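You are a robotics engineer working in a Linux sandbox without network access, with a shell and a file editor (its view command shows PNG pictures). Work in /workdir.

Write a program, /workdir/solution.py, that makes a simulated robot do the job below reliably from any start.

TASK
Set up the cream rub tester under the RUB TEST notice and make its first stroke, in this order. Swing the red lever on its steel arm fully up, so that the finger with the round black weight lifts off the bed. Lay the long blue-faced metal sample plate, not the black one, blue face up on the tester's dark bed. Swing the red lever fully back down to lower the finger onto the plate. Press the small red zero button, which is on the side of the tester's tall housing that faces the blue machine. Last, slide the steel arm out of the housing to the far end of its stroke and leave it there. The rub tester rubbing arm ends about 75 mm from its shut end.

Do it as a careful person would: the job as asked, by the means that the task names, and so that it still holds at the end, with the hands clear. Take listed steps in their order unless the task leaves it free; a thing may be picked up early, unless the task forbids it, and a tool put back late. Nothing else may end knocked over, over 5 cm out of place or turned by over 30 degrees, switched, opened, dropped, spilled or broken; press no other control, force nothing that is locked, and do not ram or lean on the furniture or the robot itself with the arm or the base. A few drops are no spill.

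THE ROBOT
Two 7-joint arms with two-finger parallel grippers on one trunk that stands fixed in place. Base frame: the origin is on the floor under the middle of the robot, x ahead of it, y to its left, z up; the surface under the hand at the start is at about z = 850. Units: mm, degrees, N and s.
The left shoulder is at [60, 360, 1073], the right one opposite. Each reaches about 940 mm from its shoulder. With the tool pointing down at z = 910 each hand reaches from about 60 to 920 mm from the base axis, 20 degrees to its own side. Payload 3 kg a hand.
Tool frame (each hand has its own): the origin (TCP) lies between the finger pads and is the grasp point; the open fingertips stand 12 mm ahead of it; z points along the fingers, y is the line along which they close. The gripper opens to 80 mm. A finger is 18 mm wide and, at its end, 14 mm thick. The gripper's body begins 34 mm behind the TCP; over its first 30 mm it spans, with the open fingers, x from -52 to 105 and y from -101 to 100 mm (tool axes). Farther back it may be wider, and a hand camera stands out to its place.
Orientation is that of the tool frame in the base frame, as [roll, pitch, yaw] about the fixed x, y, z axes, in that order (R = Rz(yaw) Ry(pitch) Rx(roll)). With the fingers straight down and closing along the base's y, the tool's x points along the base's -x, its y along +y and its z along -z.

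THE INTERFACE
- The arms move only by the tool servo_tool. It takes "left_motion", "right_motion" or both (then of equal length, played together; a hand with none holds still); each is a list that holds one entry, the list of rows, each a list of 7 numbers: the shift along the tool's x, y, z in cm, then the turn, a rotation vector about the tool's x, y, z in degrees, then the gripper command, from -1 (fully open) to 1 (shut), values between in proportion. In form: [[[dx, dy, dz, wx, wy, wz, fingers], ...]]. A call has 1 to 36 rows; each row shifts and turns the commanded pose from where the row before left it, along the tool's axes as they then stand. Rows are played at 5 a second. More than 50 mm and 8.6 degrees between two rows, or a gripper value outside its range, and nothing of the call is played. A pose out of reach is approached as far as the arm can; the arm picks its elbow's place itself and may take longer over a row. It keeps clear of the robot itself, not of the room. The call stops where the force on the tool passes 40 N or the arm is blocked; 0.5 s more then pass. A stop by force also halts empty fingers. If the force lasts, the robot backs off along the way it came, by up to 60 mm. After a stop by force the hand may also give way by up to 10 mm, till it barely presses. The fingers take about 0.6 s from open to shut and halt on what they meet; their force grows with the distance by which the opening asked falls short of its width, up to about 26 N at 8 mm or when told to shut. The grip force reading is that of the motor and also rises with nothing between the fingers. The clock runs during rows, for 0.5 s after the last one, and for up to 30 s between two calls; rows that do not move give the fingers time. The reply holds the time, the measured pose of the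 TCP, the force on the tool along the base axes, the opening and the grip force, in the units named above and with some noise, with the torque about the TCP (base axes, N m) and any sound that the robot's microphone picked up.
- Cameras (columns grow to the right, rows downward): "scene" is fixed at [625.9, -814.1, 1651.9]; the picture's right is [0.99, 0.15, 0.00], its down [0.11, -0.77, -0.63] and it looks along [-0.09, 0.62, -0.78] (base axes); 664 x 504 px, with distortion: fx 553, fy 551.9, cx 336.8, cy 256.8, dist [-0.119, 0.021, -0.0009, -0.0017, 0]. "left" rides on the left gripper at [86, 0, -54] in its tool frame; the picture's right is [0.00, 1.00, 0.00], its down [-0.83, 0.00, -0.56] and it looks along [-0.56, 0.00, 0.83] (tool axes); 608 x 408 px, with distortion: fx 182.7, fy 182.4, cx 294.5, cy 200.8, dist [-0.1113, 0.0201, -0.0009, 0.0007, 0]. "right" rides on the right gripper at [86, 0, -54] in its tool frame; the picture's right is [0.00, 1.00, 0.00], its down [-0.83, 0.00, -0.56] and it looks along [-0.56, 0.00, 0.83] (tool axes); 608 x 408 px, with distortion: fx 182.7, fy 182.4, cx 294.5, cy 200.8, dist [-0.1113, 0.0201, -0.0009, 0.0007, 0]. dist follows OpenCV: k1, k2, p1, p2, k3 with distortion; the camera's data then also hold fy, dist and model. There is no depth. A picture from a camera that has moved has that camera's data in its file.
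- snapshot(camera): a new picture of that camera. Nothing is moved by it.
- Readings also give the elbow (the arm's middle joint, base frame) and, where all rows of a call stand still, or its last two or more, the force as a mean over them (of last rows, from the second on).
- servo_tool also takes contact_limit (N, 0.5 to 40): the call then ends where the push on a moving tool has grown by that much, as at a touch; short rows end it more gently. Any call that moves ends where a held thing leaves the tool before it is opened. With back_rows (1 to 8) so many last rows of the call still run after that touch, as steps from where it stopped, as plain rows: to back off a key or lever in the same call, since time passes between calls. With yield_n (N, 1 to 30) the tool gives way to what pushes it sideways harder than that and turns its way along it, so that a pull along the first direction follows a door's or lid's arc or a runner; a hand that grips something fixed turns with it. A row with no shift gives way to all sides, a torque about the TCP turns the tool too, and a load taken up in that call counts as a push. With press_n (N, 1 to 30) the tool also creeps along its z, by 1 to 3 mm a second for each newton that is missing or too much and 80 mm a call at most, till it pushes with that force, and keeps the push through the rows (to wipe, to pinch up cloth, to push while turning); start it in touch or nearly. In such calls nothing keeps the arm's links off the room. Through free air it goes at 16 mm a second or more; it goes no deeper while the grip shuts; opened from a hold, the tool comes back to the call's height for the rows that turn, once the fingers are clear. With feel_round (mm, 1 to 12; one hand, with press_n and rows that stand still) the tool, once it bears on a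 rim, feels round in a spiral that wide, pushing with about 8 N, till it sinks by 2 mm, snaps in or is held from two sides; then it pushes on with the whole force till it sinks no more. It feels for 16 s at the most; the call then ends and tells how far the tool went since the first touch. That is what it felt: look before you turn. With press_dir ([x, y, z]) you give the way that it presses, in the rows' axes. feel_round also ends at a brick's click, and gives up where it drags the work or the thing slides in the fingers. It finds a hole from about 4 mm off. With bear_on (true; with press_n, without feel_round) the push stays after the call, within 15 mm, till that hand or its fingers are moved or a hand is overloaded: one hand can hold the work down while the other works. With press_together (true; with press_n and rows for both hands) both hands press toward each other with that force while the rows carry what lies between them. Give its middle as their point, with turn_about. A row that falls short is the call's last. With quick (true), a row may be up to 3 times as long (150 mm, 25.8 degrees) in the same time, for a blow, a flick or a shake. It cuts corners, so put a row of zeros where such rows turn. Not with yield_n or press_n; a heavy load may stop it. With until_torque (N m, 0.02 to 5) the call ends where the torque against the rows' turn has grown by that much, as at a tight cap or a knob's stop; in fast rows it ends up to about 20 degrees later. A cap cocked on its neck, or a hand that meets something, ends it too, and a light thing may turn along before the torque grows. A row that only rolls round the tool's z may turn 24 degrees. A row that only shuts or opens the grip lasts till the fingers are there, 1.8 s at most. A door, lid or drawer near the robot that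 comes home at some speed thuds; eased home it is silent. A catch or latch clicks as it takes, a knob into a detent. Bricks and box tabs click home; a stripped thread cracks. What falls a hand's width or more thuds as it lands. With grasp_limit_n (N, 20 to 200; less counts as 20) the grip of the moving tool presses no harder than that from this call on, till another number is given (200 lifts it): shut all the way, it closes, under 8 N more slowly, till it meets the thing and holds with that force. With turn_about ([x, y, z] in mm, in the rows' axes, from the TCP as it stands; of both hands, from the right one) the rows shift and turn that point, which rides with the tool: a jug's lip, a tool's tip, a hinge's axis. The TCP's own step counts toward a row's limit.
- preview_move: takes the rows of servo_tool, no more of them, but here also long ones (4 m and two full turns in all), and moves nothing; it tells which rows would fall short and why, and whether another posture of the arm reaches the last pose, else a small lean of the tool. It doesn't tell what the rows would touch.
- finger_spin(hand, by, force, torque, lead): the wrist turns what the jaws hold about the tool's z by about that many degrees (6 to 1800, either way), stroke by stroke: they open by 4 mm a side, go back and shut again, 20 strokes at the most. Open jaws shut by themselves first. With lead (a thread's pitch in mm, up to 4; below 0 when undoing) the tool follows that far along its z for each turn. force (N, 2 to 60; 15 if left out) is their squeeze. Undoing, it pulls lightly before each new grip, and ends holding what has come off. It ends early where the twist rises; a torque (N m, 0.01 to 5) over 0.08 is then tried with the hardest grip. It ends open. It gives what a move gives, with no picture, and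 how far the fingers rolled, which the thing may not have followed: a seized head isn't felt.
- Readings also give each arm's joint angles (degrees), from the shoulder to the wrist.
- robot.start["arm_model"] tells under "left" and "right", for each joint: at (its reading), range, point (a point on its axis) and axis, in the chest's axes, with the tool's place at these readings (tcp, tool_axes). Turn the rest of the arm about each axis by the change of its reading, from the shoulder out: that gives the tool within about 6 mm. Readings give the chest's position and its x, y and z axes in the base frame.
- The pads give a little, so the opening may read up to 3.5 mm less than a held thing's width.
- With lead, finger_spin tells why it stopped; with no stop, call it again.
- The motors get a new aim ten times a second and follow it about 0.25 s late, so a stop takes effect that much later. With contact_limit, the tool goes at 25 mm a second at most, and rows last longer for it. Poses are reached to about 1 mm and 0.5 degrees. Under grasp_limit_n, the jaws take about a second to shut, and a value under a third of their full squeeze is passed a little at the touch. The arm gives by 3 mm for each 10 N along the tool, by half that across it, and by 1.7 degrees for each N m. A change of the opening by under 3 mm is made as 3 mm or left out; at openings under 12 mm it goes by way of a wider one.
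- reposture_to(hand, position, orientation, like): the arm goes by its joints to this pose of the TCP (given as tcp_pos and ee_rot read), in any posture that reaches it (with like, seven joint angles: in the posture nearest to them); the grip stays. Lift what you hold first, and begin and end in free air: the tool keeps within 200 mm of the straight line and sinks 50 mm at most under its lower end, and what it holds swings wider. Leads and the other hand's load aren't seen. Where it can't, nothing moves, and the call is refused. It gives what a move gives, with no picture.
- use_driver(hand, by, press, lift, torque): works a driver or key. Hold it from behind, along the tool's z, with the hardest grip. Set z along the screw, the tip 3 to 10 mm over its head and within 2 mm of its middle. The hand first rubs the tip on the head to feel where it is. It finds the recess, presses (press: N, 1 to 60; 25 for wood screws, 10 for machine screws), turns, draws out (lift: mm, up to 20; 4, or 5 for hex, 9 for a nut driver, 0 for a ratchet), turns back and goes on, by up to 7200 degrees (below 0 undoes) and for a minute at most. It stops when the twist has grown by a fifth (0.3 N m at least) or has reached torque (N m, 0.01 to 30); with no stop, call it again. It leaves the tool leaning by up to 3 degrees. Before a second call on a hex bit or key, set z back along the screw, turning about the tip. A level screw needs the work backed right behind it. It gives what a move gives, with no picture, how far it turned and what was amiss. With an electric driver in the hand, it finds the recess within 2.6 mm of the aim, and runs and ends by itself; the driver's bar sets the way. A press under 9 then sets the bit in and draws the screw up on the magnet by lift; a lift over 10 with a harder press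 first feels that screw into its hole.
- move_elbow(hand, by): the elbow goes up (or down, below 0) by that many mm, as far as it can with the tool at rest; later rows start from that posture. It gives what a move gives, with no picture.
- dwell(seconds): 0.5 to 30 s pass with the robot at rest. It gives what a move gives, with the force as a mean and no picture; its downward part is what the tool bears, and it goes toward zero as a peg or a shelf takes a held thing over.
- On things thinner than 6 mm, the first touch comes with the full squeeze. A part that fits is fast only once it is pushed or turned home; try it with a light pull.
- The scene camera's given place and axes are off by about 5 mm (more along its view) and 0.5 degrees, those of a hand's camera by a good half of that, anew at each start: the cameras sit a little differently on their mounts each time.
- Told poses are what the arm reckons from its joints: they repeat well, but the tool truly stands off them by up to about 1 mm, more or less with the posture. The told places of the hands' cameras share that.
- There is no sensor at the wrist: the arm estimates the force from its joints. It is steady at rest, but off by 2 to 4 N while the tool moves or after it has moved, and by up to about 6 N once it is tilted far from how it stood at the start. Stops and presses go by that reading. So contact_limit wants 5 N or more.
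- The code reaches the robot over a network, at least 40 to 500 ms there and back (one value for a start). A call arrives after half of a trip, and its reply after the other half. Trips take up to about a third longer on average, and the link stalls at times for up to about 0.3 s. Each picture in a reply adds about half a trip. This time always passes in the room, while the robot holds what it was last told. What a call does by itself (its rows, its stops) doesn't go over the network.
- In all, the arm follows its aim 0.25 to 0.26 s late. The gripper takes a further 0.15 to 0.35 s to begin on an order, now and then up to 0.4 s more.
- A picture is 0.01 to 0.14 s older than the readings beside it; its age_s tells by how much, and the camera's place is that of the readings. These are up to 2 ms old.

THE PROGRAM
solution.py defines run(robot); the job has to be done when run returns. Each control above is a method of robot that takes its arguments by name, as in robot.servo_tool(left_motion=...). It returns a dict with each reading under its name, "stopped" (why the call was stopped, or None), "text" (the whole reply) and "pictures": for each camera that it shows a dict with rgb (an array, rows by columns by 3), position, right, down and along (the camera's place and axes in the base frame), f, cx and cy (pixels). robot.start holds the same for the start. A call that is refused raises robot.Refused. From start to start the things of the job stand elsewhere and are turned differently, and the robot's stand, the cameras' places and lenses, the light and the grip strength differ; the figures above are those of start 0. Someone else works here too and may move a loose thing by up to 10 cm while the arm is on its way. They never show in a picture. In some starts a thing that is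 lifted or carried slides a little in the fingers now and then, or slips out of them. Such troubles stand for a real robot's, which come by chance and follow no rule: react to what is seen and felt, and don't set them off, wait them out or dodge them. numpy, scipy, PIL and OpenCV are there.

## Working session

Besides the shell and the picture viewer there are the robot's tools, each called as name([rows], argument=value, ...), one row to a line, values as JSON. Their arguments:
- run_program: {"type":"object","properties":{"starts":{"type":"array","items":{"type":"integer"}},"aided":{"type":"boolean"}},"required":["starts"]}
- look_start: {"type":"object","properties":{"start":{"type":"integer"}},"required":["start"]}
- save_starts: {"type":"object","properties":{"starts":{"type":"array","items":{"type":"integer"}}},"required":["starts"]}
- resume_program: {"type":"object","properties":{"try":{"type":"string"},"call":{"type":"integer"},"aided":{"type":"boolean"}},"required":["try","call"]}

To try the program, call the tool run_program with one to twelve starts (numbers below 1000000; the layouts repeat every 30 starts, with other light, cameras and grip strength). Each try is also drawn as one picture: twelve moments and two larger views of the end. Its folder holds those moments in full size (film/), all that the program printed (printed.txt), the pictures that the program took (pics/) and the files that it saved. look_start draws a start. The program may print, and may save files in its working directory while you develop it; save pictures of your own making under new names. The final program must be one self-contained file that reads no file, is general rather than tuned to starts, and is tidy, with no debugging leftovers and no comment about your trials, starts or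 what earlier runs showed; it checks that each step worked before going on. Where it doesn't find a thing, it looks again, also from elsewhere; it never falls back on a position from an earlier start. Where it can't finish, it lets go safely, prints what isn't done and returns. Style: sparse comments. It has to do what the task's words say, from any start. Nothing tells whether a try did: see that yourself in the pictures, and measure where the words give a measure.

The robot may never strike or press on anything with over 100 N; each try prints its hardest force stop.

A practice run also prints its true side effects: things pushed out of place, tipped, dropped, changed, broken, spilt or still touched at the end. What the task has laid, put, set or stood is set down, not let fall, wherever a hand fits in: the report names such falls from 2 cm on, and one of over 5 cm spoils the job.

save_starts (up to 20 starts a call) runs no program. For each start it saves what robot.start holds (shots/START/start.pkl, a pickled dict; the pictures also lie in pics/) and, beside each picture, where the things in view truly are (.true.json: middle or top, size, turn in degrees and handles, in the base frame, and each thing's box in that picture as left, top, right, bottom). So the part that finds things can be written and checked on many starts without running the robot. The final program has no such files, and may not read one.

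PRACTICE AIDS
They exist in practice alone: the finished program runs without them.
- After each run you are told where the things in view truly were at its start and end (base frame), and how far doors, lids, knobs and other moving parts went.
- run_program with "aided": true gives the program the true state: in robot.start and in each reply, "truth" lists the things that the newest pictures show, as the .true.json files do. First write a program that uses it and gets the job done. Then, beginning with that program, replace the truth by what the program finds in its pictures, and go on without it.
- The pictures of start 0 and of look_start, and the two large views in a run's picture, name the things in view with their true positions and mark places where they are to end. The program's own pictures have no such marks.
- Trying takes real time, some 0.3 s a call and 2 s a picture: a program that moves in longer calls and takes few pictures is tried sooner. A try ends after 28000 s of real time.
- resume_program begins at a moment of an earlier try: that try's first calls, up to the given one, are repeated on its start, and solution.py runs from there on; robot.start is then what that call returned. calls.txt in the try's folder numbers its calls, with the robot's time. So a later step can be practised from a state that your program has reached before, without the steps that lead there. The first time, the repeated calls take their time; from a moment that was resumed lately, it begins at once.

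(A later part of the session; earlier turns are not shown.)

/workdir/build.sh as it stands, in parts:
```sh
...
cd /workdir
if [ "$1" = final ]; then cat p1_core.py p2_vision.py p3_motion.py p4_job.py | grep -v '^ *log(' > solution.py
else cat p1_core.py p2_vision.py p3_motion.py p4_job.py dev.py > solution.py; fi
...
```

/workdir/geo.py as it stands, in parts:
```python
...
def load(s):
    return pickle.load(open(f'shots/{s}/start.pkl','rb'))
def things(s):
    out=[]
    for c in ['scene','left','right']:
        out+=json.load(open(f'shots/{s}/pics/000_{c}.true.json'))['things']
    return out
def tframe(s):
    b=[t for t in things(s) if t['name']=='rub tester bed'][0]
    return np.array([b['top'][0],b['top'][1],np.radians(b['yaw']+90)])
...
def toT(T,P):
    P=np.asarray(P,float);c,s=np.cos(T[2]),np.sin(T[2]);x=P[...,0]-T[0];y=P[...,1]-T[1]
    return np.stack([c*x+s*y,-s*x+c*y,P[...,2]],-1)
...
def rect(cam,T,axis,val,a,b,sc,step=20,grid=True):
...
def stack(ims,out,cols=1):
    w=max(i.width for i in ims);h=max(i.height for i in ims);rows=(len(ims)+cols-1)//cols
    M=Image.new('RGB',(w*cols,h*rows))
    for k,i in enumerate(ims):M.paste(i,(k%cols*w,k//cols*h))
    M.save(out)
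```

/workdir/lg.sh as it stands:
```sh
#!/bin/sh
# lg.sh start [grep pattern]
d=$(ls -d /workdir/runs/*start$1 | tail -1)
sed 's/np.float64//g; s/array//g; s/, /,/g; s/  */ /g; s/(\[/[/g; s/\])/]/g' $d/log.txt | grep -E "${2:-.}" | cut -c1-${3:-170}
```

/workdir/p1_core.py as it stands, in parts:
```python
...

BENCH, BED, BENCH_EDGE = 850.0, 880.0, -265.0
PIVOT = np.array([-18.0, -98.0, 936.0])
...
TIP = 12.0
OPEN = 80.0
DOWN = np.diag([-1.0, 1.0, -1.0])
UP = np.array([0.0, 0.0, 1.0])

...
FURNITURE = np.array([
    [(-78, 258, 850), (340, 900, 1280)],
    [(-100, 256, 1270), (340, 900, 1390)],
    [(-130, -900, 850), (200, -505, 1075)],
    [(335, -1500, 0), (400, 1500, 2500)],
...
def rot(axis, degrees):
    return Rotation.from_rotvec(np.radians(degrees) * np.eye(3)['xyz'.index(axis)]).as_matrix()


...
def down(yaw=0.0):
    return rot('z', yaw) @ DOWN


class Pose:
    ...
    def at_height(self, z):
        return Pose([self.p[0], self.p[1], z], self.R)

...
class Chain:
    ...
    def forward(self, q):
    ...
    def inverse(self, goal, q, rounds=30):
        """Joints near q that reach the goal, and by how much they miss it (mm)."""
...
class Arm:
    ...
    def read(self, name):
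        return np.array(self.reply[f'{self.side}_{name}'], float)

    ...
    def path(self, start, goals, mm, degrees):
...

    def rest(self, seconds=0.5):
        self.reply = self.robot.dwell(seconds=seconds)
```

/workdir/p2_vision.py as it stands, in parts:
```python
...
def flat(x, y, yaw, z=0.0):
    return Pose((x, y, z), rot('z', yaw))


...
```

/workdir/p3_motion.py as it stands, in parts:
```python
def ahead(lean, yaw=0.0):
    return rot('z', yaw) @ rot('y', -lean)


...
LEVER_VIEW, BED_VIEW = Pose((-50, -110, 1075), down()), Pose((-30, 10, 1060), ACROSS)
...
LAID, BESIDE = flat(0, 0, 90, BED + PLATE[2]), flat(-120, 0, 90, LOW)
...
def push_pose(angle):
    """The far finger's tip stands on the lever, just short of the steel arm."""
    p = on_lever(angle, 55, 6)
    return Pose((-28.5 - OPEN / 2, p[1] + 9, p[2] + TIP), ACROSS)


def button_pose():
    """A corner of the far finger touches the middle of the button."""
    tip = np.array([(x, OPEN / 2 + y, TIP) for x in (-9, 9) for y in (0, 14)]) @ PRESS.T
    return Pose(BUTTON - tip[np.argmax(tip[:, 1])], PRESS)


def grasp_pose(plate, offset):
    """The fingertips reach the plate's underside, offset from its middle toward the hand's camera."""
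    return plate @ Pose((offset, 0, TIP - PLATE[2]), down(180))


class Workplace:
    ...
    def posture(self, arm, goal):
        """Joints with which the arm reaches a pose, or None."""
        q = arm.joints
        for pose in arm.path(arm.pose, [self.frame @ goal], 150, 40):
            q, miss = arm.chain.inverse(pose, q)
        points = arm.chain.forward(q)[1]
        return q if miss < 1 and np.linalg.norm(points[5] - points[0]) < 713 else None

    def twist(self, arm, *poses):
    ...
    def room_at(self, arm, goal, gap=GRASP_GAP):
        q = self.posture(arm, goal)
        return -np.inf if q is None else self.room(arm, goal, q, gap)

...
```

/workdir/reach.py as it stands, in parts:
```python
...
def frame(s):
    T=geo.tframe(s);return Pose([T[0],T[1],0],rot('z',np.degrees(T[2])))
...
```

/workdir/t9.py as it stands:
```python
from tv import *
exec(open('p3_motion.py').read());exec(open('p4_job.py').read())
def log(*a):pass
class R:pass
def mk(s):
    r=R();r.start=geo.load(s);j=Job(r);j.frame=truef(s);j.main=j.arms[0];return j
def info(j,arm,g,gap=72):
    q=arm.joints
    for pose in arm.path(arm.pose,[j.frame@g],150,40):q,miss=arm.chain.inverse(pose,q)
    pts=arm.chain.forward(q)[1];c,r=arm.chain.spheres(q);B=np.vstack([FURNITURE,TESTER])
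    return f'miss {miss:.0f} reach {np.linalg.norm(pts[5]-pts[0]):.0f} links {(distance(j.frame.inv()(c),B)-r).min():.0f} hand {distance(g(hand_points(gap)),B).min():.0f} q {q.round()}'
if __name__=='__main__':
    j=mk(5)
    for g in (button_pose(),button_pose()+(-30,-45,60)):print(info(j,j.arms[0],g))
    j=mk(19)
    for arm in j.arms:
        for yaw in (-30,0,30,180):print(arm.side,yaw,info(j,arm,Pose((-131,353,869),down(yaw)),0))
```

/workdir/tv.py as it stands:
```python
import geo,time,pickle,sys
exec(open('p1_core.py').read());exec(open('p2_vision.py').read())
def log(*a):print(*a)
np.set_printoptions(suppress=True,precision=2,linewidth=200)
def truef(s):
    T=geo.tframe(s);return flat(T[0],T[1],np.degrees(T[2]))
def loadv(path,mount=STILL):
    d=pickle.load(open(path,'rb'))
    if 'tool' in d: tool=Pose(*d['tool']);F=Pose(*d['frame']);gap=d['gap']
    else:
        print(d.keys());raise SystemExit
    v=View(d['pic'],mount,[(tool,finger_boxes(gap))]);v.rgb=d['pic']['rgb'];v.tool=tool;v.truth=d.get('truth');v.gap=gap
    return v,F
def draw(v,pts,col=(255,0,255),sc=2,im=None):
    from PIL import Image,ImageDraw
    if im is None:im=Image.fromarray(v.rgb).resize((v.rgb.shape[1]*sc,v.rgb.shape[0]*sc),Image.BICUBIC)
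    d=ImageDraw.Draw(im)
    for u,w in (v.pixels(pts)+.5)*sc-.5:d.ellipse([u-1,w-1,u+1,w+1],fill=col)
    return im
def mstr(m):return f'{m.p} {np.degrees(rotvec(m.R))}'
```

```bash
cd /workdir && cat geo.py | head -50; cat tab.py; python3 tab.py | head -40
```

```text
import json,pickle,numpy as np,cv2
from PIL import Image,ImageDraw
def load(s):
    return pickle.load(open(f'shots/{s}/start.pkl','rb'))
def things(s):
    out=[]
    for c in ['scene','left','right']:
        out+=json.load(open(f'shots/{s}/pics/000_{c}.true.json'))['things']
    return out
def tframe(s):
    b=[t for t in things(s) if t['name']=='rub tester bed'][0]
    return np.array([b['top'][0],b['top'][1],np.radians(b['yaw']+90)])
def tobase(T,P):
    P=np.asarray(P,float);c,s=np.cos(T[2]),np.sin(T[2])
    return np.stack([T[0]+c*P[...,0]-s*P[...,1],T[1]+s*P[...,0]+c*P[...,1],P[...,2]],-1)
def toT(T,P):
    P=np.asarray(P,float);c,s=np.cos(T[2]),np.sin(T[2]);x=P[...,0]-T[0];y=P[...,1]-T[1]
    return np.stack([c*x+s*y,-s*x+c*y,P[...,2]],-1)
def proj(cam,P):
    d=np.asarray(P,float)-np.asarray(cam['position'])
    z=d@np.asarray(cam['along']);z=np.where(z>1,z,np.nan);x=d@np.asarray(cam['right'])/z;y=d@np.asarray(cam['down'])/z
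    k1,k2,p1,p2,k3=cam['dist'];r=x*x+y*y;g=1+k1*r+k2*r*r+k3*r**3
    return np.stack([cam['f']*(x*g+2*p1*x*y+p2*(r+2*x*x))+cam['cx'],cam['fy']*(y*g+p1*(r+2*y*y)+2*p2*x*y)+cam['cy']],-1)
def ray(cam,uv):
    uv=np.asarray(uv,float).reshape(-1,1,2)
    K=np.array([[cam['f'],0,cam['cx']],[0,cam['fy'],cam['cy']],[0,0,1]])
    n=cv2.undistortPointsIter(uv,K,np.asarray(cam['dist'],float),None,None,(3,100,1e-9)).reshape(-1,2)
    return n[:,:1]*np.asarray(cam['right'])+n[:,1:]*np.asarray(cam['down'])+np.asarray(cam['along'])
def loadpic(p):
    c=json.load(open(p[:-4]+'.json'));c['rgb']=np.array(Image.open(p).convert('RGB'));return c
def rect(cam,T,axis,val,a,b,sc,step=20,grid=True):
    A=np.arange(a[0],a[1],1/sc*np.sign(a[1]-a[0]));B=np.arange(b[0],b[1],1/sc*np.sign(b[1]-b[0]))
    AA,BB=np.meshgrid(A,B);V=np.full_like(AA,val)
    P={'z':np.stack([BB,AA,V],-1),'x':np.stack([V,AA,BB],-1),'y':np.stack([AA,V,BB],-1)}[axis]
    uv=np.nan_to_num(proj(cam,tobase(T,P)),nan=-10).astype(np.float32)
    im=Image.fromarray(cv2.remap(cam['rgb'],uv[...,0],uv[...,1],cv2.INTER_CUBIC))
    d=ImageDraw.Draw(im,'RGBA')
    for v in range(-2000,2000,step):
        if min(a)<=v<=max(a):
            x=abs(v-a[0])*sc
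            d.line([(x,0),(x,im.height if grid else 8)],fill=(255,255,0,70));d.text((x+1,0),str(v),fill=(255,255,0))
        if min(b)<=v<=max(b):
            y=abs(v-b[0])*sc
            d.line([(0,y),(im.width if grid else 8,y)],fill=(255,255,0,70));d.text((0,y),str(v),fill=(255,255,0))
    return im
def stack(ims,out,cols=1):
    w=max(i.width for i in ims);h=max(i.height for i in ims);rows=(len(ims)+cols-1)//cols
    M=Image.new('RGB',(w*cols,h*rows))
    for k,i in enumerate(ims):M.paste(i,(k%cols*w,k//cols*h))
    M.save(out)
import json,pickle,numpy as np
for s in range(30):
    T={}
    pl=[]
    for c in ['scene','left','right']:
        for t in json.load(open(f'shots/{s}/pics/000_{c}.true.json'))['things']:
            if t['name']=='rub sample plate':
                k=(tuple(t['centre']),t['yaw'],tuple(t['size']),t['tilt'])
                if k not in pl: pl.append(k)
            else: T[t['name']]=t
    d=pickle.load(open(f'shots/{s}/start.pkl','rb'))
    b=T.get('rub tester bed',{})
    print(s,'bed',b.get('top'),b.get('yaw'),'lev',T['rub tester lift lever']['pivot'],T['rub tester lift lever']['now'],'arm',T['rub tester rubbing arm']['now'],'pl',[(p[0][:2],p[1]) for p in pl],set((p[0][2],p[2],p[3]) for p in pl))
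    print('    L',d['left_tcp_pos'],d['left_ee_rot'],'R',d['right_tcp_pos'],d['right_ee_rot'],'cam',d['pictures']['scene']['position'],d['pictures']['scene']['f'],d['pictures']['left']['f'],d['pictures']['left']['rgb'].shape,d['pictures']['scene']['rgb'].shape, d['chest position'])
0 bed [645.0, -110.0, 880.0] -90.0 lev [627.0, -208.0, 936.0] -0.0 arm 0.0 pl [((433.0, 191.0), 135.0), ((425.0, -349.0), -90.0)] {(853.0, (160.0, 55.0, 7.0), 0)}
    L [587.0, -18.7, 1169.1] [180.0, 0.0, 180.0] R [454.1, -523.6, 1212.1] [-180.0, 0.0, 180.0] cam [ 625.9 -814.1 1651.9] 553.0 182.7 (408, 608, 3) (504, 664, 3) [-0.1, -0.1, 1073.0]
1 bed [795.0, -110.0, 880.0] -90.0 lev [777.0, -208.0, 936.0] -0.0 arm 0.0 pl [((665.0, 34.0), 88.0), ((575.0, -450.0), -90.0)] {(853.0, (160.0, 55.0, 7.0), 0)}
    L [484.5, 3.9, 1192.4] [180.0, 0.0, 179.9] R [460.1, -372.0, 1163.7] [-180.0, 0.0, -180.0] cam [1034.8 -612.8 1694.2] 490.2 182.7 (408, 608, 3) (504, 664, 3) [0.2, 0.0, 1072.9]
2 bed [591.0, -746.0, 880.0] -135.0 lev [509.0, -802.0, 936.0] -0.0 arm 0.0 pl [((708.0, -406.0), 23.0)] {(853.0, (160.0, 55.0, 7.0), 0)}
    L [479.1, -74.4, 1226.0] [-180.0, 0.1, 180.0] R [438.7, -504.9, 1204.8] [180.0, 0.0, -179.8] cam [-337.6 -601.2 1705.5] 611.0 182.7 (408, 608, 3) (504, 664, 3) [0.1, 0.1, 1073.0]
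3 bed [605.0, 378.0, 880.0] -45.0 lev [661.0, 296.0, 936.0] -0.0 arm 0.0 pl [((448.0, 331.0), -130.0), ((660.0, 12.0), -45.0)] {(853.0, (160.0, 55.0, 7.0), 0)}
    L [369.3, 374.9, 1212.5] [180.0, 0.0, -180.0] R [527.5, -8.8, 1141.9] [-180.0, 0.0, -180.0] cam [1154.8  253.9 1653.6] 517.4 182.7 (408, 608, 3) (504, 664, 3) [-0.1, 0.0, 1073.2]
4 bed [695.0, -160.0, 880.0] -90.0 lev [677.0, -258.0, 936.0] -0.0 arm 0.0 pl [((499.0, 158.0), 4.0), ((475.0, -452.0), -90.0)] {(853.0, (160.0, 55.0, 7.0), 0)}
    L [485.6, -6.3, 1201.7] [-180.0, 0.0, -179.9] R [385.8, -485.2, 1158.8] [180.0, -0.1, 180.0] cam [1020.2 -653.3 1701.5] 553.2 182.7 (408, 608, 3) (504, 664, 3) [0.0, 0.1, 1073.0]
5 bed [645.0, -410.0, 880.0] -90.0 lev [627.0, -508.0, 936.0] -0.0 arm 0.0 pl [((460.0, -97.0), -94.0), ((425.0, -681.0), -90.0)] {(853.0, (160.0, 55.0, 7.0), 0)}
    L [332.2, -47.0, 1148.5] [180.0, 0.0, 179.9] R [422.8, -526.7, 1226.4] [-180.0, 0.0, 180.0] cam [ -217.6 -1073.6  1865.5] 611.0 182.7 (408, 608, 3) (504, 664, 3) [0.1, 0.0, 1072.8]
6 bed [645.0, -110.0, 880.0] -90.0 lev [627.0, -208.0, 936.0] -0.0 arm 0.0 pl [((479.0, 72.0), -40.0), ((425.0, -447.0), -90.0)] {(853.0, (160.0, 55.0, 7.0), 0)}
    L [551.2, -10.1, 1166.4] [-180.0, -0.1, -180.0] R [348.7, -378.9, 1159.9] [-180.0, 0.0, -180.0] cam [ 953.3 -550.1 1697.8] 583.6 182.7 (408, 608, 3) (504, 664, 3) [0.1, 0.1, 1073.1]
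7 bed [745.0, -210.0, 880.0] -90.0 lev [727.0, -308.0, 936.0] -0.0 arm 0.0 pl [((536.0, 107.0), -161.0), ((525.0, -466.0), -90.0)] {(853.0, (160.0, 55.0, 7.0), 0)}
    L [332.9, -46.0, 1126.0] [180.0, 0.0, -180.0] R [365.8, -472.1, 1207.0] [180.0, 0.0, -180.0] cam [ 279.2  780.7 1747.5] 577.6 182.7 (408, 608, 3) (504, 664, 3) [-0.1, 0.0, 1072.8]
8 bed [645.0, -110.0, 880.0] -90.0 lev [627.0, -208.0, 936.0] -0.0 arm 0.0 pl [((445.0, 216.0), 124.0), ((425.0, -216.0), -90.0)] {(853.0, (160.0, 55.0, 7.0), 0)}
    L [548.3, -11.7, 1129.8] [180.0, 0.0, -180.0] R [408.8, -427.0, 1213.4] [-180.0, 0.0, 180.0] cam [ 914.1 -638.4 1706.8] 570.5 182.7 (408, 608, 3) (504, 664, 3) [-0.0, -0.0, 1073.2]
9 bed [745.0, -110.0, 880.0] -90.0 lev [727.0, -208.0, 936.0] -0.0 arm 0.0 pl [((636.0, 90.0), -50.0), ((525.0, -390.0), -90.0)] {(853.0, (160.0, 55.0, 7.0), 0)}
    L [481.6, 57.7, 1226.3] [-180.0, 0.0, 180.0] R [417.8, -397.9, 1220.1] [-180.0, 0.0, -180.0] cam [ 338.3  753.  1773.5] 611.0 182.7 (408, 608, 3) (504, 664, 3) [-0.0, -0.1, 1073.0]
10 bed [795.0, -160.0, 880.0] -90.0 lev [777.0, -258.0, 936.0] -0.0 arm 0.0 pl [((656.0, -3.0), -118.0), ((575.0, -435.0), -90.0)] {(853.0, (160.0, 55.0, 7.0), 0)}
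    L [485.4, -3.7, 1158.8] [-179.9, 0.0, -179.9] R [479.0, -394.0, 1211.2] [180.0, 0.0, -180.0] cam [ 609.   390.2 1595.8] 444.1 182.7 (408, 608, 3) (504, 664, 3) [-0.0, -0.1, 1072.8]
11 bed [745.0, -110.0, 880.0] -90.0 lev [727.0, -208.0, 936.0] -0.0 arm 0.0 pl [((551.0, 83.0), -8.0), ((525.0, -361.0), -90.0)] {(853.0, (160.0, 55.0, 7.0), 0)}
    L [580.6, 53.1, 1229.8] [-179.9, 0.3, -179.6] R [463.5, -464.6, 1153.4] [-180.0, 0.0, 180.0] cam [ 331.5  474.3 1477.1] 448.1 182.7 (408, 608, 3) (504, 664, 3) [-0.0, 0.2, 1073.0]
12 bed [695.0, -260.0, 880.0] -90.0 lev [677.0, -358.0, 936.0] -0.0 arm 0.0 pl [((582.0, -111.0), -145.0), ((475.0, -497.0), -90.0)] {(853.0, (160.0, 55.0, 7.0), 0)}
    L [480.0, -70.7, 1225.7] [-180.0, 0.0, -180.0] R [394.5, -574.9, 1201.5] [180.0, 0.0, 180.0] cam [ 721.7 -944.8 1642.4] 447.6 182.7 (408, 608, 3) (504, 664, 3) [-0.0, -0.0, 1073.1]
13 bed [695.0, -160.0, 880.0] -90.0 lev [677.0, -258.0, 936.0] -0.0 arm 0.0 pl [((514.0, -108.0), -3.0), ((475.0, -399.0), -90.0)] {(853.0, (160.0, 55.0, 7.0), 0)}
    L [483.5, -38.0, 1131.1] [-180.0, 0.0, 180.0] R [372.8, -454.5, 1222.8] [-180.0, 0.0, 180.0] cam [ 654.5  196.9 1657.7] 504.2 182.7 (408, 608, 3) (504, 664, 3) [0.0, 0.1, 1073.0]
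14 bed [745.0, -110.0, 880.0] -90.0 lev [727.0, -208.0, 936.0] -0.0 arm 0.0 pl [((573.0, 269.0), 9.0), ((525.0, -191.0), -90.0)] {(853.0, (160.0, 55.0, 7.0), 0)}
    L [553.4, 83.1, 1233.0] [-180.0, 0.0, -180.0] R [390.7, -383.1, 1192.8] [180.0, 0.0, -180.0] cam [ 250.6 -547.3 1808.7] 544.2 182.7 (408, 608, 3) (504, 664, 3) [-0.2, 0.1, 1073.2]
15 bed [745.0, -110.0, 880.0] -90.0 lev [727.0, -208.0, 936.0] -0.0 arm 0.0 pl [((553.0, 214.0), 76.0), ((525.0, -330.0), -90.0)] {(853.0, (160.0, 55.0, 7.0), 0)}
    L [334.1, 35.0, 1134.8] [-180.0, -0.1, -179.9] R [472.2, -404.9, 1154.1] [-180.0, 0.1, -180.0] cam [1050.6 -527.4 1745.1] 526.0 182.7 (408, 608, 3) (504, 664, 3) [-0.0, -0.1, 1073.1]
16 bed [695.0, -160.0, 880.0] -90.0 lev [677.0, -258.0, 936.0] -0.0 arm 0.0 pl [((486.0, 20.0), -59.0), ((475.0, -359.0), -90.0)] {(853.0, (160.0, 55.0, 7.0), 0)}
    L [334.6, -27.3, 1147.7] [-180.0, 0.0, 180.0] R [392.5, -491.1, 1223.8] [-180.0, 0.0, -180.0] cam [ 974.1 -695.9 1653. ] 515.9 182.7 (408, 608, 3) (504, 664, 3) [0.0, -0.0, 1072.9]
17 bed [745.0, -110.0, 880.0] -90.0 lev [727.0, -208.0, 936.0] -0.0 arm 0.0 pl [((547.0, 105.0), 41.0), ((525.0, -311.0), -90.0)] {(853.0, (160.0, 55.0, 7.0), 0)}
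    L [484.9, -15.4, 1150.4] [180.0, 0.0, -180.0] R [378.2, -413.1, 1173.5] [-180.0, 0.0, 180.0] cam [1063.8 -727.2 1552.3] 575.6 182.7 (408, 608, 3) (504, 664, 3) [-0.2, 0.1, 1072.9]
18 bed [645.0, -110.0, 880.0] -90.0 lev [627.0, -208.0, 936.0] -0.0 arm 0.0 pl [((435.0, -106.0), -43.0), ((425.0, -397.0), -90.0)] {(853.0, (160.0, 55.0, 7.0), 0)}
    L [617.1, 42.2, 1166.4] [-180.0, 0.0, 179.9] R [440.5, -476.7, 1215.8] [-179.9, 0.0, -180.0] cam [   8.1 -645.2 1552.4] 593.8 182.7 (408, 608, 3) (504, 664, 3) [-0.0, -0.1, 1073.1]
19 bed [645.0, -110.0, 880.0] -90.0 lev [627.0, -208.0, 936.0] -0.0 arm 0.0 pl [((441.0, 223.0), 96.0), ((425.0, -205.0), -90.0)] {(853.0, (160.0, 55.0, 7.0), 0)}
    L [568.0, -28.0, 1157.7] [-180.0, 0.0, -179.9] R [441.8, -455.5, 1181.4] [-180.0, 0.0, -180.0] cam [ 897.4 -530.3 1791.4] 584.0 182.7 (408, 608, 3) (504, 664, 3) [-0.0, 0.0, 1073.0]Exception ignored on flushing sys.stdout:
BrokenPipeError: [Errno 32] Broken pipe
```

```bash
cd /workdir && ./lg.sh 57 'plate|drag|grasp|load|stop|touch|put|route|==' 200 | sed -n '8,80p'; ./lg.sh 52 'stop' 250; ls runs/014_start49 runs/014_start49/film
```

```text
route right [ -54. -137. 990.] 1 room 14
route right [ -50. -110. 1075.] 3 room 24
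route right [ -18. -149. 1040.] 1 room 39
route right [ -50. -110. 1075.] 1 room 38
== lay the blue plate on the bed 79.7 5.2
plate 0.93 1.0 [-244.5 343.5 856.4] 95.4 tilt 0.6
grasp right [-247.8 380.7 862. ] 96
route right [-248. 381. 965.] 2 room 48
plate 0.95 1.0 [-232.7 329.6 857.5] 95.1 tilt 0.6
grasp right [-236. 367.5 862. ] 95
route right [-236. 367. 965.] 1 room 55
plate 0.94 1.0 [-232.4 328.8 855.8] 95.1 tilt 0.4
 stop right stopped in row 8 (right hand): the force on the tool changed by as much as was asked; the [ 0.6 -0. 5.1] [-2.1 -1.1 1.9]
touch [ 0.6 -0. 0.1] [-2.1 -1.1 1.9]
load 1.0 [-37.7 0.5 5.8] [ 0.9 -0.5 -0.1] 54.6
route right [-121. 38. 878.] 3 room 19
load 1.0 [-37.8 0.5 5.8] [ 1. -0.5 -0.1] 54.6
 stop right stopped in row 3 (right hand): the held thing left the tool; the commanded pose is now the [-1.2 1.1 -0.1] [-0.9 -1.3 -0.5]
load gone 0.0
route right [ -30. 10. 1060.] 1 room 31
plate 0.94 1.0 [-120.7 -0.3 856.6] 90.3 tilt 0.9
drag right [-120.4 -0.2 869. ] 180
route right [-120. -0. 965.] 1 room 41
plate 0.94 1.0 [-120.7 -0.2 857.7] 90.4 tilt 1.0
 stop right stopped in row 14 (right hand): the force on the tool changed by as much as was asked; the [-0.7 0.8 5.3] [-1.8 0.1 0.6]
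touch [-0.7 0.8 0.3] [-1.8 0.1 0.6]
route right [-166. 111. 869.] 2 room 51
dragged [-165.7 109.2 869.2] [ 0.3 -3.3 7.8]
plate 0.96 1.0 [-161. 107.7 857.3] 83.8 tilt 0.3
grasp right [-156.9 145.4 862. ] 84
route right [-157. 145. 965.] 1 room 51
plate 0.95 1.0 [-160.8 107.2 856.7] 83.8 tilt 0.4
 stop right stopped in row 8 (right hand): the force on the tool changed by as much as was asked; the [-0.2 0.4 5.3] [-1.8 -0.6 1.8]
touch [-0.2 0.4 0.3] [-1.8 -0.6 1.8]
load 1.0 [-39.1 0.7 6.3] [ 0. -0.1 -0.4] 54.2
route right [-120. 39. 878.] 1 room 21
load 1.0 [-39.2 0.6 6.5] [-0.1 -0.2 -0.4] 54.6
load 1.0 [-39.4 0.6 6.3] [-0.4 -0.2 -0.3] 54.6
 stop right stopped in row 6 (right hand): the force on the tool changed by as much as was asked; the [-0.7 0.2 3.4] [-1.2 -0.8 1.3]
put [ -0.6 0.2 886.4] [-1.2 -0.8 1.3]
route right [ -30. 10. 1060.] 1 room 31
plate 0.92 1.0 [ -1. -0.2 883.8] 90.2 tilt 0.4
== swing the lever down 180.3 5.2
route right [ -50. -110. 1075.] 1 room 50
route right [ -68. -118. 1050.] 1 room 37
route right [ -50. -110. 1075.] 1 room 43
== press the zero button 214.0 5.2
route right [ -65. -369. 1005.] 1 room 10
== slide the steel arm out 228.7 5.2
route right [ -50. -110. 1075.] 1 room 20
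route right [ -7. -127. 1050.] 1 room 44
route right [ -50. -71. 1075.] 1 room 43
route right [-376. -177. 1203.] 1 room 75
 stop right stopped in row 14 (right hand): the force on the tool changed by as much as was asked; the [0.4 0. 5.2] [0.7 1.2 1.2]
 stop right stopped in row 8 (right hand): the force on the tool changed by as much as was asked; the [ 0.1 -0.5 5.7] [-0.2 0.1 1.7]
 stop right stopped in row 23 (right hand): the held thing left the tool; the commanded pose is now th [-62.3 38.7 0.1] [ 0.6 0. -0.4]
 stop right stopped in row 7 (right hand): the force on the tool changed by as much as was asked; the [ 0.6 -0.1 5.2] [ 1.3 -0.5 1. ]
 stop right stopped in row 6 (right hand): the force on the tool changed by as much as was asked; the [-0.2 -0.9 3.7] [ 0. -0.4 1.5]
runs/014_start49:
calls.txt
film
film.png
log.txt
look01.pkl
look02.pkl
look03.pkl
look04.pkl
look05.pkl
look06.pkl
look07.pkl
look08.pkl
look09.pkl
look10.pkl
look11.pkl
pics
printed.txt
solution.py

runs/014_start49/film:
00_0s.png
01_5s.png
02_23s.png
03_30s.png
04_43s.png
05_50s.png
06_60s.png
07_67s.png
08_74s.png
09_80s.png
10_93s.png
11_96s.png
```

```bash
cd /workdir
cat > t10.py <<'E'
import geo,numpy as np
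for s in range(30):
    T=geo.tframe(s);seen={}
    for t in geo.things(s):
        if 'centre' in t or 'top' in t:
            c=geo.toT(T,t.get('centre') or t.get('top'))
            seen[(t['name'],tuple(np.round(c[:2]).astype(int)))]=t
    print(s,[(tuple(map(int,k[1])),round((t['yaw']-np.degrees(T[2]))%180)) for k,t in seen.items() if k[0]=='rub sample plate'], [(k[0],tuple(map(int,k[1]))) for k,t in seen.items() if s in(0,19) and k[0]!='rub sample plate'])
E
python3 t10.py
```

```text
0 [((-212, 301), 135), ((-220, -239), 90)] [('rub tester lift lever', (-18, -128)), ('rub tester bed', (0, 0)), ('rub tester zero button', (0, -318)), ('rub tester rubbing arm', (0, -175)), ('rub tester weighted finger', (0, -60)), ('rub tester crank', (-75, -255)), ('hinge cycler power switch', (-92, -570)), ('hinge cycler guard', (20, -680)), ('hinge cycler flex button', (-88, -660)), ('knee hinge with black pads', (-170, -625)), ('knee hinge with blue pads', (-225, -625))]
1 [((-130, 144), 88), ((-220, -340), 90)] []
2 [((-158, 323), 68)] []
3 [((-144, 78), 5), ((-220, -298), 90)] []
4 [((-196, 318), 4), ((-220, -292), 90)] []
5 [((-185, 313), 86), ((-220, -271), 90)] []
6 [((-166, 182), 140), ((-220, -337), 90)] []
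7 [((-209, 317), 19), ((-220, -256), 90)] []
8 [((-200, 326), 124), ((-220, -106), 90)] []
9 [((-109, 200), 130), ((-220, -280), 90)] []
10 [((-139, 157), 62), ((-220, -275), 90)] []
11 [((-194, 193), 172), ((-220, -251), 90)] []
12 [((-113, 149), 35), ((-220, -237), 90)] []
13 [((-181, 52), 177), ((-220, -239), 90)] []
14 [((-172, 379), 9), ((-220, -81), 90)] []
15 [((-192, 324), 76), ((-220, -220), 90)] []
16 [((-209, 180), 121), ((-220, -199), 90)] []
17 [((-198, 215), 41), ((-220, -201), 90)] []
18 [((-210, 4), 137), ((-220, -287), 90)] []
19 [((-204, 333), 96), ((-220, -95), 90)] [('rub tester lift lever', (-18, -128)), ('rub tester bed', (0, 0)), ('rub tester zero button', (0, -318)), ('rub tester rubbing arm', (0, -175)), ('rub tester weighted finger', (0, -60)), ('rub tester crank', (-75, -255)), ('hinge cycler power switch', (-92, -570)), ('hinge cycler guard', (20, -680)), ('hinge cycler flex button', (-88, -660)), ('knee hinge with blue pads', (-225, -625)), ('knee hinge with black pads', (-170, -625))]
20 [((-225, 192), 63)] []
21 [((-182, 350), 152), ((-220, -96), 90)] []
22 [((-48, 183), 16), ((-220, -285), 90)] []
23 [((-143, 62), 7), ((-220, -272), 90)] []
24 [((-130, 139), 44), ((-220, -189), 90)] []
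25 [((-142, -30), 127), ((-220, -327), 90)] []
26 [((-159, 136), 139), ((-220, -266), 90)] []
27 [((-233, 329), 95), ((-220, -82), 90)] []
28 [((-187, 302), 63), ((-220, -313), 90)] []
29 [((-65, 168), 158), ((-190, -140), 90)] []
```

View /workdir/runs/014_start49/film/11_96s.png

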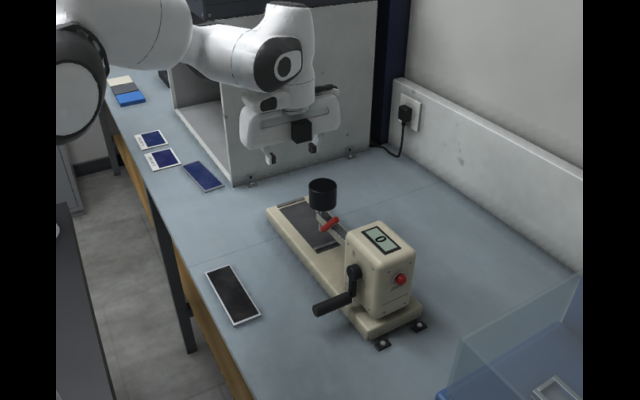

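```bash
cd /workdir && head -c 1500 runs/014_start35/calls.txt; echo; python3 - <<'E'
from t9 import *
j=mk(5)
a=j.arms[0]
print(a.chain.low,a.chain.high, j.arms[1].chain.low,j.arms[1].chain.high)
q=np.array([-46,2,30,116,-1,62,-16.])
cur=j.frame@LEVER_VIEW
q,_=a.chain.inverse(cur,q)
for g in [Pose((-184,320,965),down(180)),Pose((-164,110,965),down(180)),grasp_pose(flat(-164.6,110.6,86.4,857),38).at_height(965),grasp_pose(LAID,38),BED_VIEW,LEVER_VIEW,push_pose(50).at_height(1050),LEVER_VIEW,button_pose()+(-30,-45,60),button_pose()]:
    for p in a.path(cur,[j.frame@g],35,7):q,m=a.chain.inverse(p,q)
    cur=j.frame@g
    print(g.p,q.round(),round(m,1),a.chain.forward(q)[1][3])
q=np.array([-118,-34,93,122,39,62,45.])
print(a.chain.forward(q)[1][3], a.chain.forward(a.joints)[1][3], a.read('elbow'))
E
```

```text
1 6.1 s servo_tool
2 9.3 s servo_tool
3 9.3 s snapshot
4 14.2 s servo_tool
5 14.2 s snapshot
6 16.4 s servo_tool
7 16.4 s snapshot
8 17.6 s servo_tool
9 17.6 s snapshot
10 21.9 s servo_tool
11 22.9 s servo_tool
12 24.4 s servo_tool
13 25.4 s servo_tool
14 26.5 s servo_tool
15 28.2 s servo_tool
16 29.3 s servo_tool
17 30.4 s servo_tool
18 31.6 s servo_tool
19 32.7 s servo_tool
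20 33.9 s servo_tool
21 35.0 s servo_tool
22 37.4 s servo_tool
23 42.9 s servo_tool
24 43.6 s servo_tool
25 43.7 s snapshot
26 46.9 s servo_tool
27 47.9 s servo_tool
28 49.4 s servo_tool
29 51.1 s servo_tool
30 52.1 s servo_tool
31 53.0 s servo_tool
32 54.0 s servo_tool
33 54.9 s servo_tool
34 55.9 s servo_tool
35 57.0 s servo_tool
36 58.1 s servo_tool
37 59.1 s servo_tool
38 59.8 s servo_tool
39 62.4 s servo_tool
40 63.4 s servo_tool
41 66.7 s servo_tool
42 66.8 s snapshot
43 67.0 s snapshot
44 67.5 s snapshot
45 72.7 s servo_tool
46 72.7 s snapshot
47 74.2 s servo_tool
48 74.2 s snapshot
49 76.8 s servo_tool
50 78.3 s servo_tool
51 81.6 s servo_tool
52 88.0 s servo_tool
53 89.9 s servo_tool
54 92.1 s servo_tool
55 92.1 s snapshot
56 96.0 s servo_tool
57 96.7 s servo_tool
58 96.8 s snapshot
59 99.0 s servo_tool
60 101.1 s servo_tool
61 101.9 s servo_tool
62 103.4 s servo_tool
63 104.5 s servo_tool
64 104.6 s snapshot
65 106.6 s servo_tool
66 106.7 s snapshot
67 107.9 s servo_tool
68 113.2 s servo_tool
69 113.2 s snapshot
70 114.1 s servo_tool
71 116.0 s servo_tool
72 117.5 s servo_tool
73 119.0 s servo_
[-164.  -99. -164.    6. -164.  -33. -209.] [164.  99. 164. 174. 164. 179. 119.] [-164.  -99. -164.    6. -164.  -33. -209.] [164.  99. 164. 174. 164. 179. 119.]
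[-184.  320.  965.] [ -11.   -3.   45.  138.    3.   44. -149.] 0.4 [ 110.51 -310.32 1391.67]
[-164.  110.  965.] [ -20.  -13.   28.  149.    9.   43. -179.] 0.0 [  71.78 -322.37 1397.04]
[-162.21  148.53  965.  ] [-60. -33.  73. 145.  41.  53.  77.] 0.2 [  52.15 -188.91 1350.92]
[  0.  38. 892.] [-127.  -36.  123.  117.   41.   49.   62.] 0.0 [ 248.56 -223.66 1302.1 ]
[ -30.   10. 1060.] [-104.  -17.   95.  117.   20.   63.   72.] 0.0 [ 164.13 -281.68 1372.35]
[ -50. -110. 1075.] [-124.   -6.  106.  116.    6.   63.  -21.] 0.3 [ 155.91 -359.95 1385.06]
[ -68.5  -119.76 1050.  ] [-112.  -17.   90.  120.   19.   61.   58.] 0.2 [ 170.98 -307.75 1375.55]
[ -50. -110. 1075.] [-124.   -6.  106.  116.    6.   63.  -21.] 0.2 [ 155.78 -360.66 1385.09]
[ -64.83 -369.5  1005.39] [-164.  -61.   94.  106.  106.  108.   -2.] 80.7 [ 350.87 -362.16 1221.57]
[ -34.83 -324.5   945.39] [-164.  -89.   89.  111.  139.  120.   14.] 2.6 [ 386.56 -352.1  1079.73]
[ 217.5  -239.53 1332.41] [ -15.42 -335.01 1389.59] [ -15.9 -335.  1390. ]
```

```bash
cd /workdir && python3 - <<'E'
import geo,numpy as np
ims=[]
for s,c in ((18,'scene'),(7,'scene'),(14,'scene'),(11,'scene')):
    d=geo.load(s);T=geo.tframe(s)
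    ims.append(geo.rect(d['pictures'][c],T,'x',-78,(1000,200),(1420,820),0.9,step=50))
geo.stack(ims,'pics/cabfront.png',2)
E
```

```text
(no output)
```

View /workdir/pics/cabfront.png

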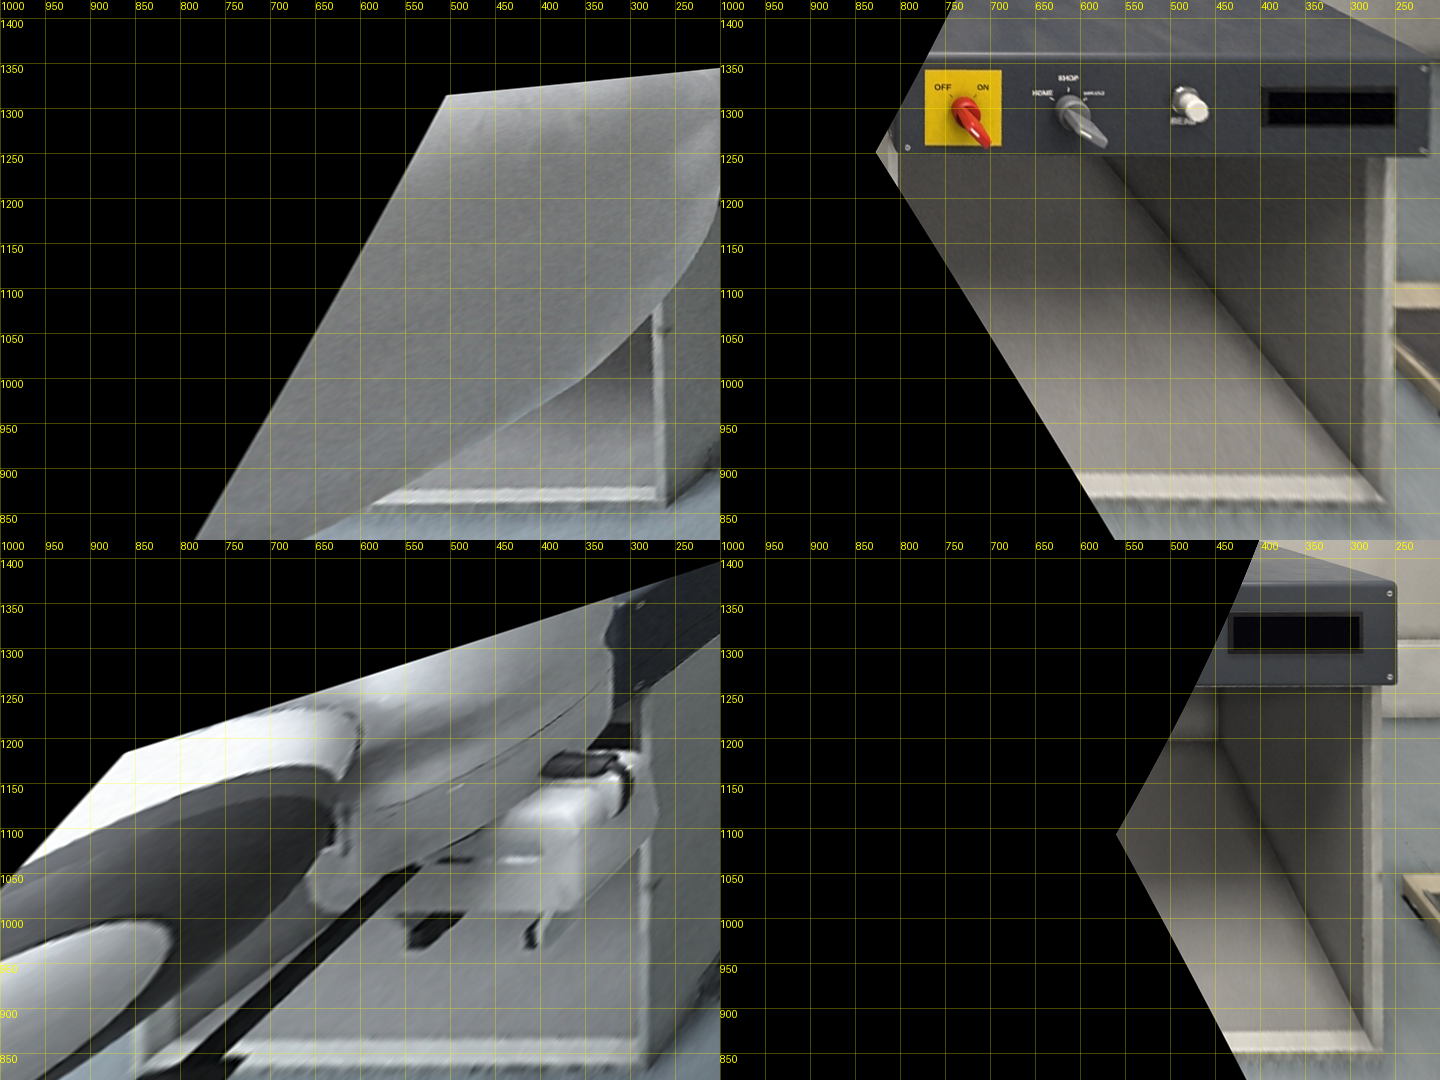

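```bash
cd /workdir && python3 - <<'E'
import re
def sub(f,a,b):
    s=open(f).read();assert s.count(a)==1,(f,a,s.count(a));open(f,'w').write(s.replace(a,b))
sub('p1_core.py',"""    [(-78, 258, 850), (340, 900, 1280)],
    [(-100, 256, 1270), (340, 900, 1390)],
""","""    [(-78, 258, 850), (340, 296, 1280)],
    [(-78, 258, 850), (340, 900, 875)],
    [(-78, 820, 850), (340, 900, 1280)],
    [(-100, 256, 1265), (340, 900, 1390)],
    [(-135, 480, 1280), (-100, 790, 1350)],
""")
sub('p1_core.py',"BENCH, BED, BENCH_EDGE = 850.0, 880.0, -265.0","BENCH, BED = 850.0, 880.0")
sub('p1_core.py',"""    def rest(self, seconds=0.5):
        self.reply = self.robot.dwell(seconds=seconds)
""","""    def follow(self, start, q, goal):
        \"\"\"Joints after going from a pose and its joints to a goal, or None if that is out of reach.\"\"\"
        for pose in self.path(start, [goal], 150, 40):
            q, miss = self.chain.inverse(pose, q)
        points = self.chain.forward(q)[1]
        return q if miss < 1 and np.linalg.norm(points[5] - points[0]) < REACH else None

    def easy_joints(self):
        \"\"\"Joints for the present pose that are most like those at the start.\"\"\"
        q = self.follow(self.chain.tool, self.chain.zero, self.pose)
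        return self.joints if q is None else q

    def reposture(self, q):
        self.reply = self.robot.reposture_to(
            hand=self.side, position=self.read('tcp_pos').tolist(), orientation=self.read('ee_rot').tolist(), like=q.tolist())
        self.aim = self.pose
""")
sub('p1_core.py',"OPEN = 80.0\n","OPEN = 80.0\nREACH = 713.0\n")
sub('p3_motion.py',"""        q = arm.joints
        for pose in arm.path(arm.pose, [self.frame @ goal], 150, 40):
            q, miss = arm.chain.inverse(pose, q)
        points = arm.chain.forward(q)[1]
        return q if miss < 1 and np.linalg.norm(points[5] - points[0]) < 713 else None
""","""        return arm.follow(arm.pose, arm.joints, self.frame @ goal)
""")
E
cat > t11.py <<'E'
from t9 import *
import time
for s in (19,14,27,8,2,5,3):
    j=mk(s)
    for P in ((-131,353),(-108,353),(-108,300),(-108,450),(-150,450),(-50,228),(20,228),(-88,0),(-88,-150)):
        out=[]
        for nm,lean in (('0',np.eye(3)),('X',ahead(15)),('Y',rot('x',15))):
            best=max((j.room_at(arm,Pose((*P,869),lean@down(yaw)),0),arm.side[0],yaw) for arm in j.arms for yaw in range(-180,180,30))
            out.append(f'{nm}:{best[0]:.0f}{best[1]}{best[2]}')
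        print(s,P,*out,end=' | ')
    print()
E
time python3 t11.py
```

```text
19 (-131, 353) 0:12l-60 X:37l-180 Y:5r-180 | 19 (-108, 353) 0:12l90 X:14l-180 Y:-18r-30 | 19 (-108, 300) 0:-17l60 X:-3r120 Y:-18r150 | 19 (-108, 450) 0:21l0 X:18l0 Y:15l150 | 19 (-150, 450) 0:48l0 X:60l0 Y:43l-30 | 19 (-50, 228) 0:-18r-180 X:-16l90 Y:-8r90 | 19 (20, 228) 0:-18r-180 X:-18r-90 Y:-8r90 | 19 (-88, 0) 0:17r-180 X:18r0 Y:-2r-180 | 19 (-88, -150) 0:-6r90 X:2r-30 Y:-8r-180 | 
14 (-131, 353) 0:12l-60 X:37l-180 Y:5r-180 | 14 (-108, 353) 0:12l90 X:14r-180 Y:-18l-30 | 14 (-108, 300) 0:-17l60 X:-3r120 Y:-18r150 | 14 (-108, 450) 0:21l0 X:18l0 Y:15l150 | 14 (-150, 450) 0:48l0 X:60l0 Y:43l-30 | 14 (-50, 228) 0:-18r-90 X:-16r-90 Y:-8r90 | 14 (20, 228) 0:-60l60 X:-34l90 Y:-67l120 | 14 (-88, 0) 0:17r-180 X:18r0 Y:-2r-180 | 14 (-88, -150) 0:-6r90 X:2r-30 Y:-8r-180 | 
27 (-131, 353) 0:12l-60 X:37l-180 Y:5r-180 | 27 (-108, 353) 0:12l90 X:14l-180 Y:-18l-30 | 27 (-108, 300) 0:-17l120 X:-3r120 Y:-18r150 | 27 (-108, 450) 0:21l0 X:18r0 Y:15l150 | 27 (-150, 450) 0:48l0 X:60l0 Y:43l-30 | 27 (-50, 228) 0:-18r-180 X:-16r-90 Y:-8r90 | 27 (20, 228) 0:-30r-60 X:-18r-180 Y:-8r90 | 27 (-88, 0) 0:17r-180 X:18r0 Y:-2r-180 | 27 (-88, -150) 0:-6r90 X:2r-30 Y:-8r-180 | 
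8 (-131, 353) 0:12l-60 X:37l-180 Y:5r-180 | 8 (-108, 353) 0:12l90 X:14l-180 Y:-18l-60 | 8 (-108, 300) 0:-17l120 X:-3r120 Y:-18r150 | 8 (-108, 450) 0:21l0 X:18l0 Y:15l150 | 8 (-150, 450) 0:48l0 X:60l0 Y:43l-30 | 8 (-50, 228) 0:-18r-180 X:-16l90 Y:-8r90 | 8 (20, 228) 0:-18r-180 X:-18r90 Y:-8r90 | 8 (-88, 0) 0:17r-180 X:18r0 Y:-2r-180 | 8 (-88, -150) 0:-6r90 X:2r-30 Y:-8r-180 | 
2 (-131, 353) 0:12r-60 X:37r-180 Y:5r-180 | 2 (-108, 353) 0:-4r90 X:14r-180 Y:-18r-30 | 2 (-108, 300) 0:-18r-30 X:-3r120 Y:-18r150 | 2 (-108, 450) 0:-3r-60 X:18r0 Y:2r120 | 2 (-150, 450) 0:25r150 X:51r-180 Y:38r-30 | 2 (-50, 228) 0:-18r150 X:-16r-90 Y:-8r90 | 2 (20, 228) 0:-29r-120 X:-18r-180 Y:-19r-120 | 2 (-88, 0) 0:17r-180 X:18r0 Y:-2r-180 | 2 (-88, -150) 0:-6r90 X:2r-30 Y:-8r-180 | 
5 (-131, 353) 0:12l-60 X:37l-180 Y:5r-180 | 5 (-108, 353) 0:12l90 X:14r-180 Y:-18l-30 | 5 (-108, 300) 0:-17l-30 X:-3r120 Y:-18r150 | 5 (-108, 450) 0:21l0 X:18l0 Y:15r150 | 5 (-150, 450) 0:48l0 X:60l0 Y:43l-30 | 5 (-50, 228) 0:-18r150 X:-16r-90 Y:-8r90 | 5 (20, 228) 0:-27r-120 X:-18r-180 Y:-19r-120 | 5 (-88, 0) 0:17r-180 X:18r0 Y:-2r-180 | 5 (-88, -150) 0:-6r90 X:2r-30 Y:-8r-180 | 
3 (-131, 353) 0:12l-60 X:34l-30 Y:5l-180 | 3 (-108, 353) 0:12l90 X:-infr150 Y:-18l-180 | 3 (-108, 300) 0:-18l120 X:-3l120 Y:-18l150 | 3 (-108, 450) 0:21l0 X:18l0 Y:15l150 | 3 (-150, 450) 0:48l0 X:47l150 Y:-infr150 | 3 (-50, 228) 0:-18l0 X:-16l-90 Y:-39l90 | 3 (20, 228) 0:-59l30 X:-24l90 Y:-65l60 | 3 (-88, 0) 0:17l-180 X:18r0 Y:-2l-180 | 3 (-88, -150) 0:-6l90 X:2r-30 Y:-8l-180 | 
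real	0m26.357s
user	0m26.357s
sys	0m0.140s
```

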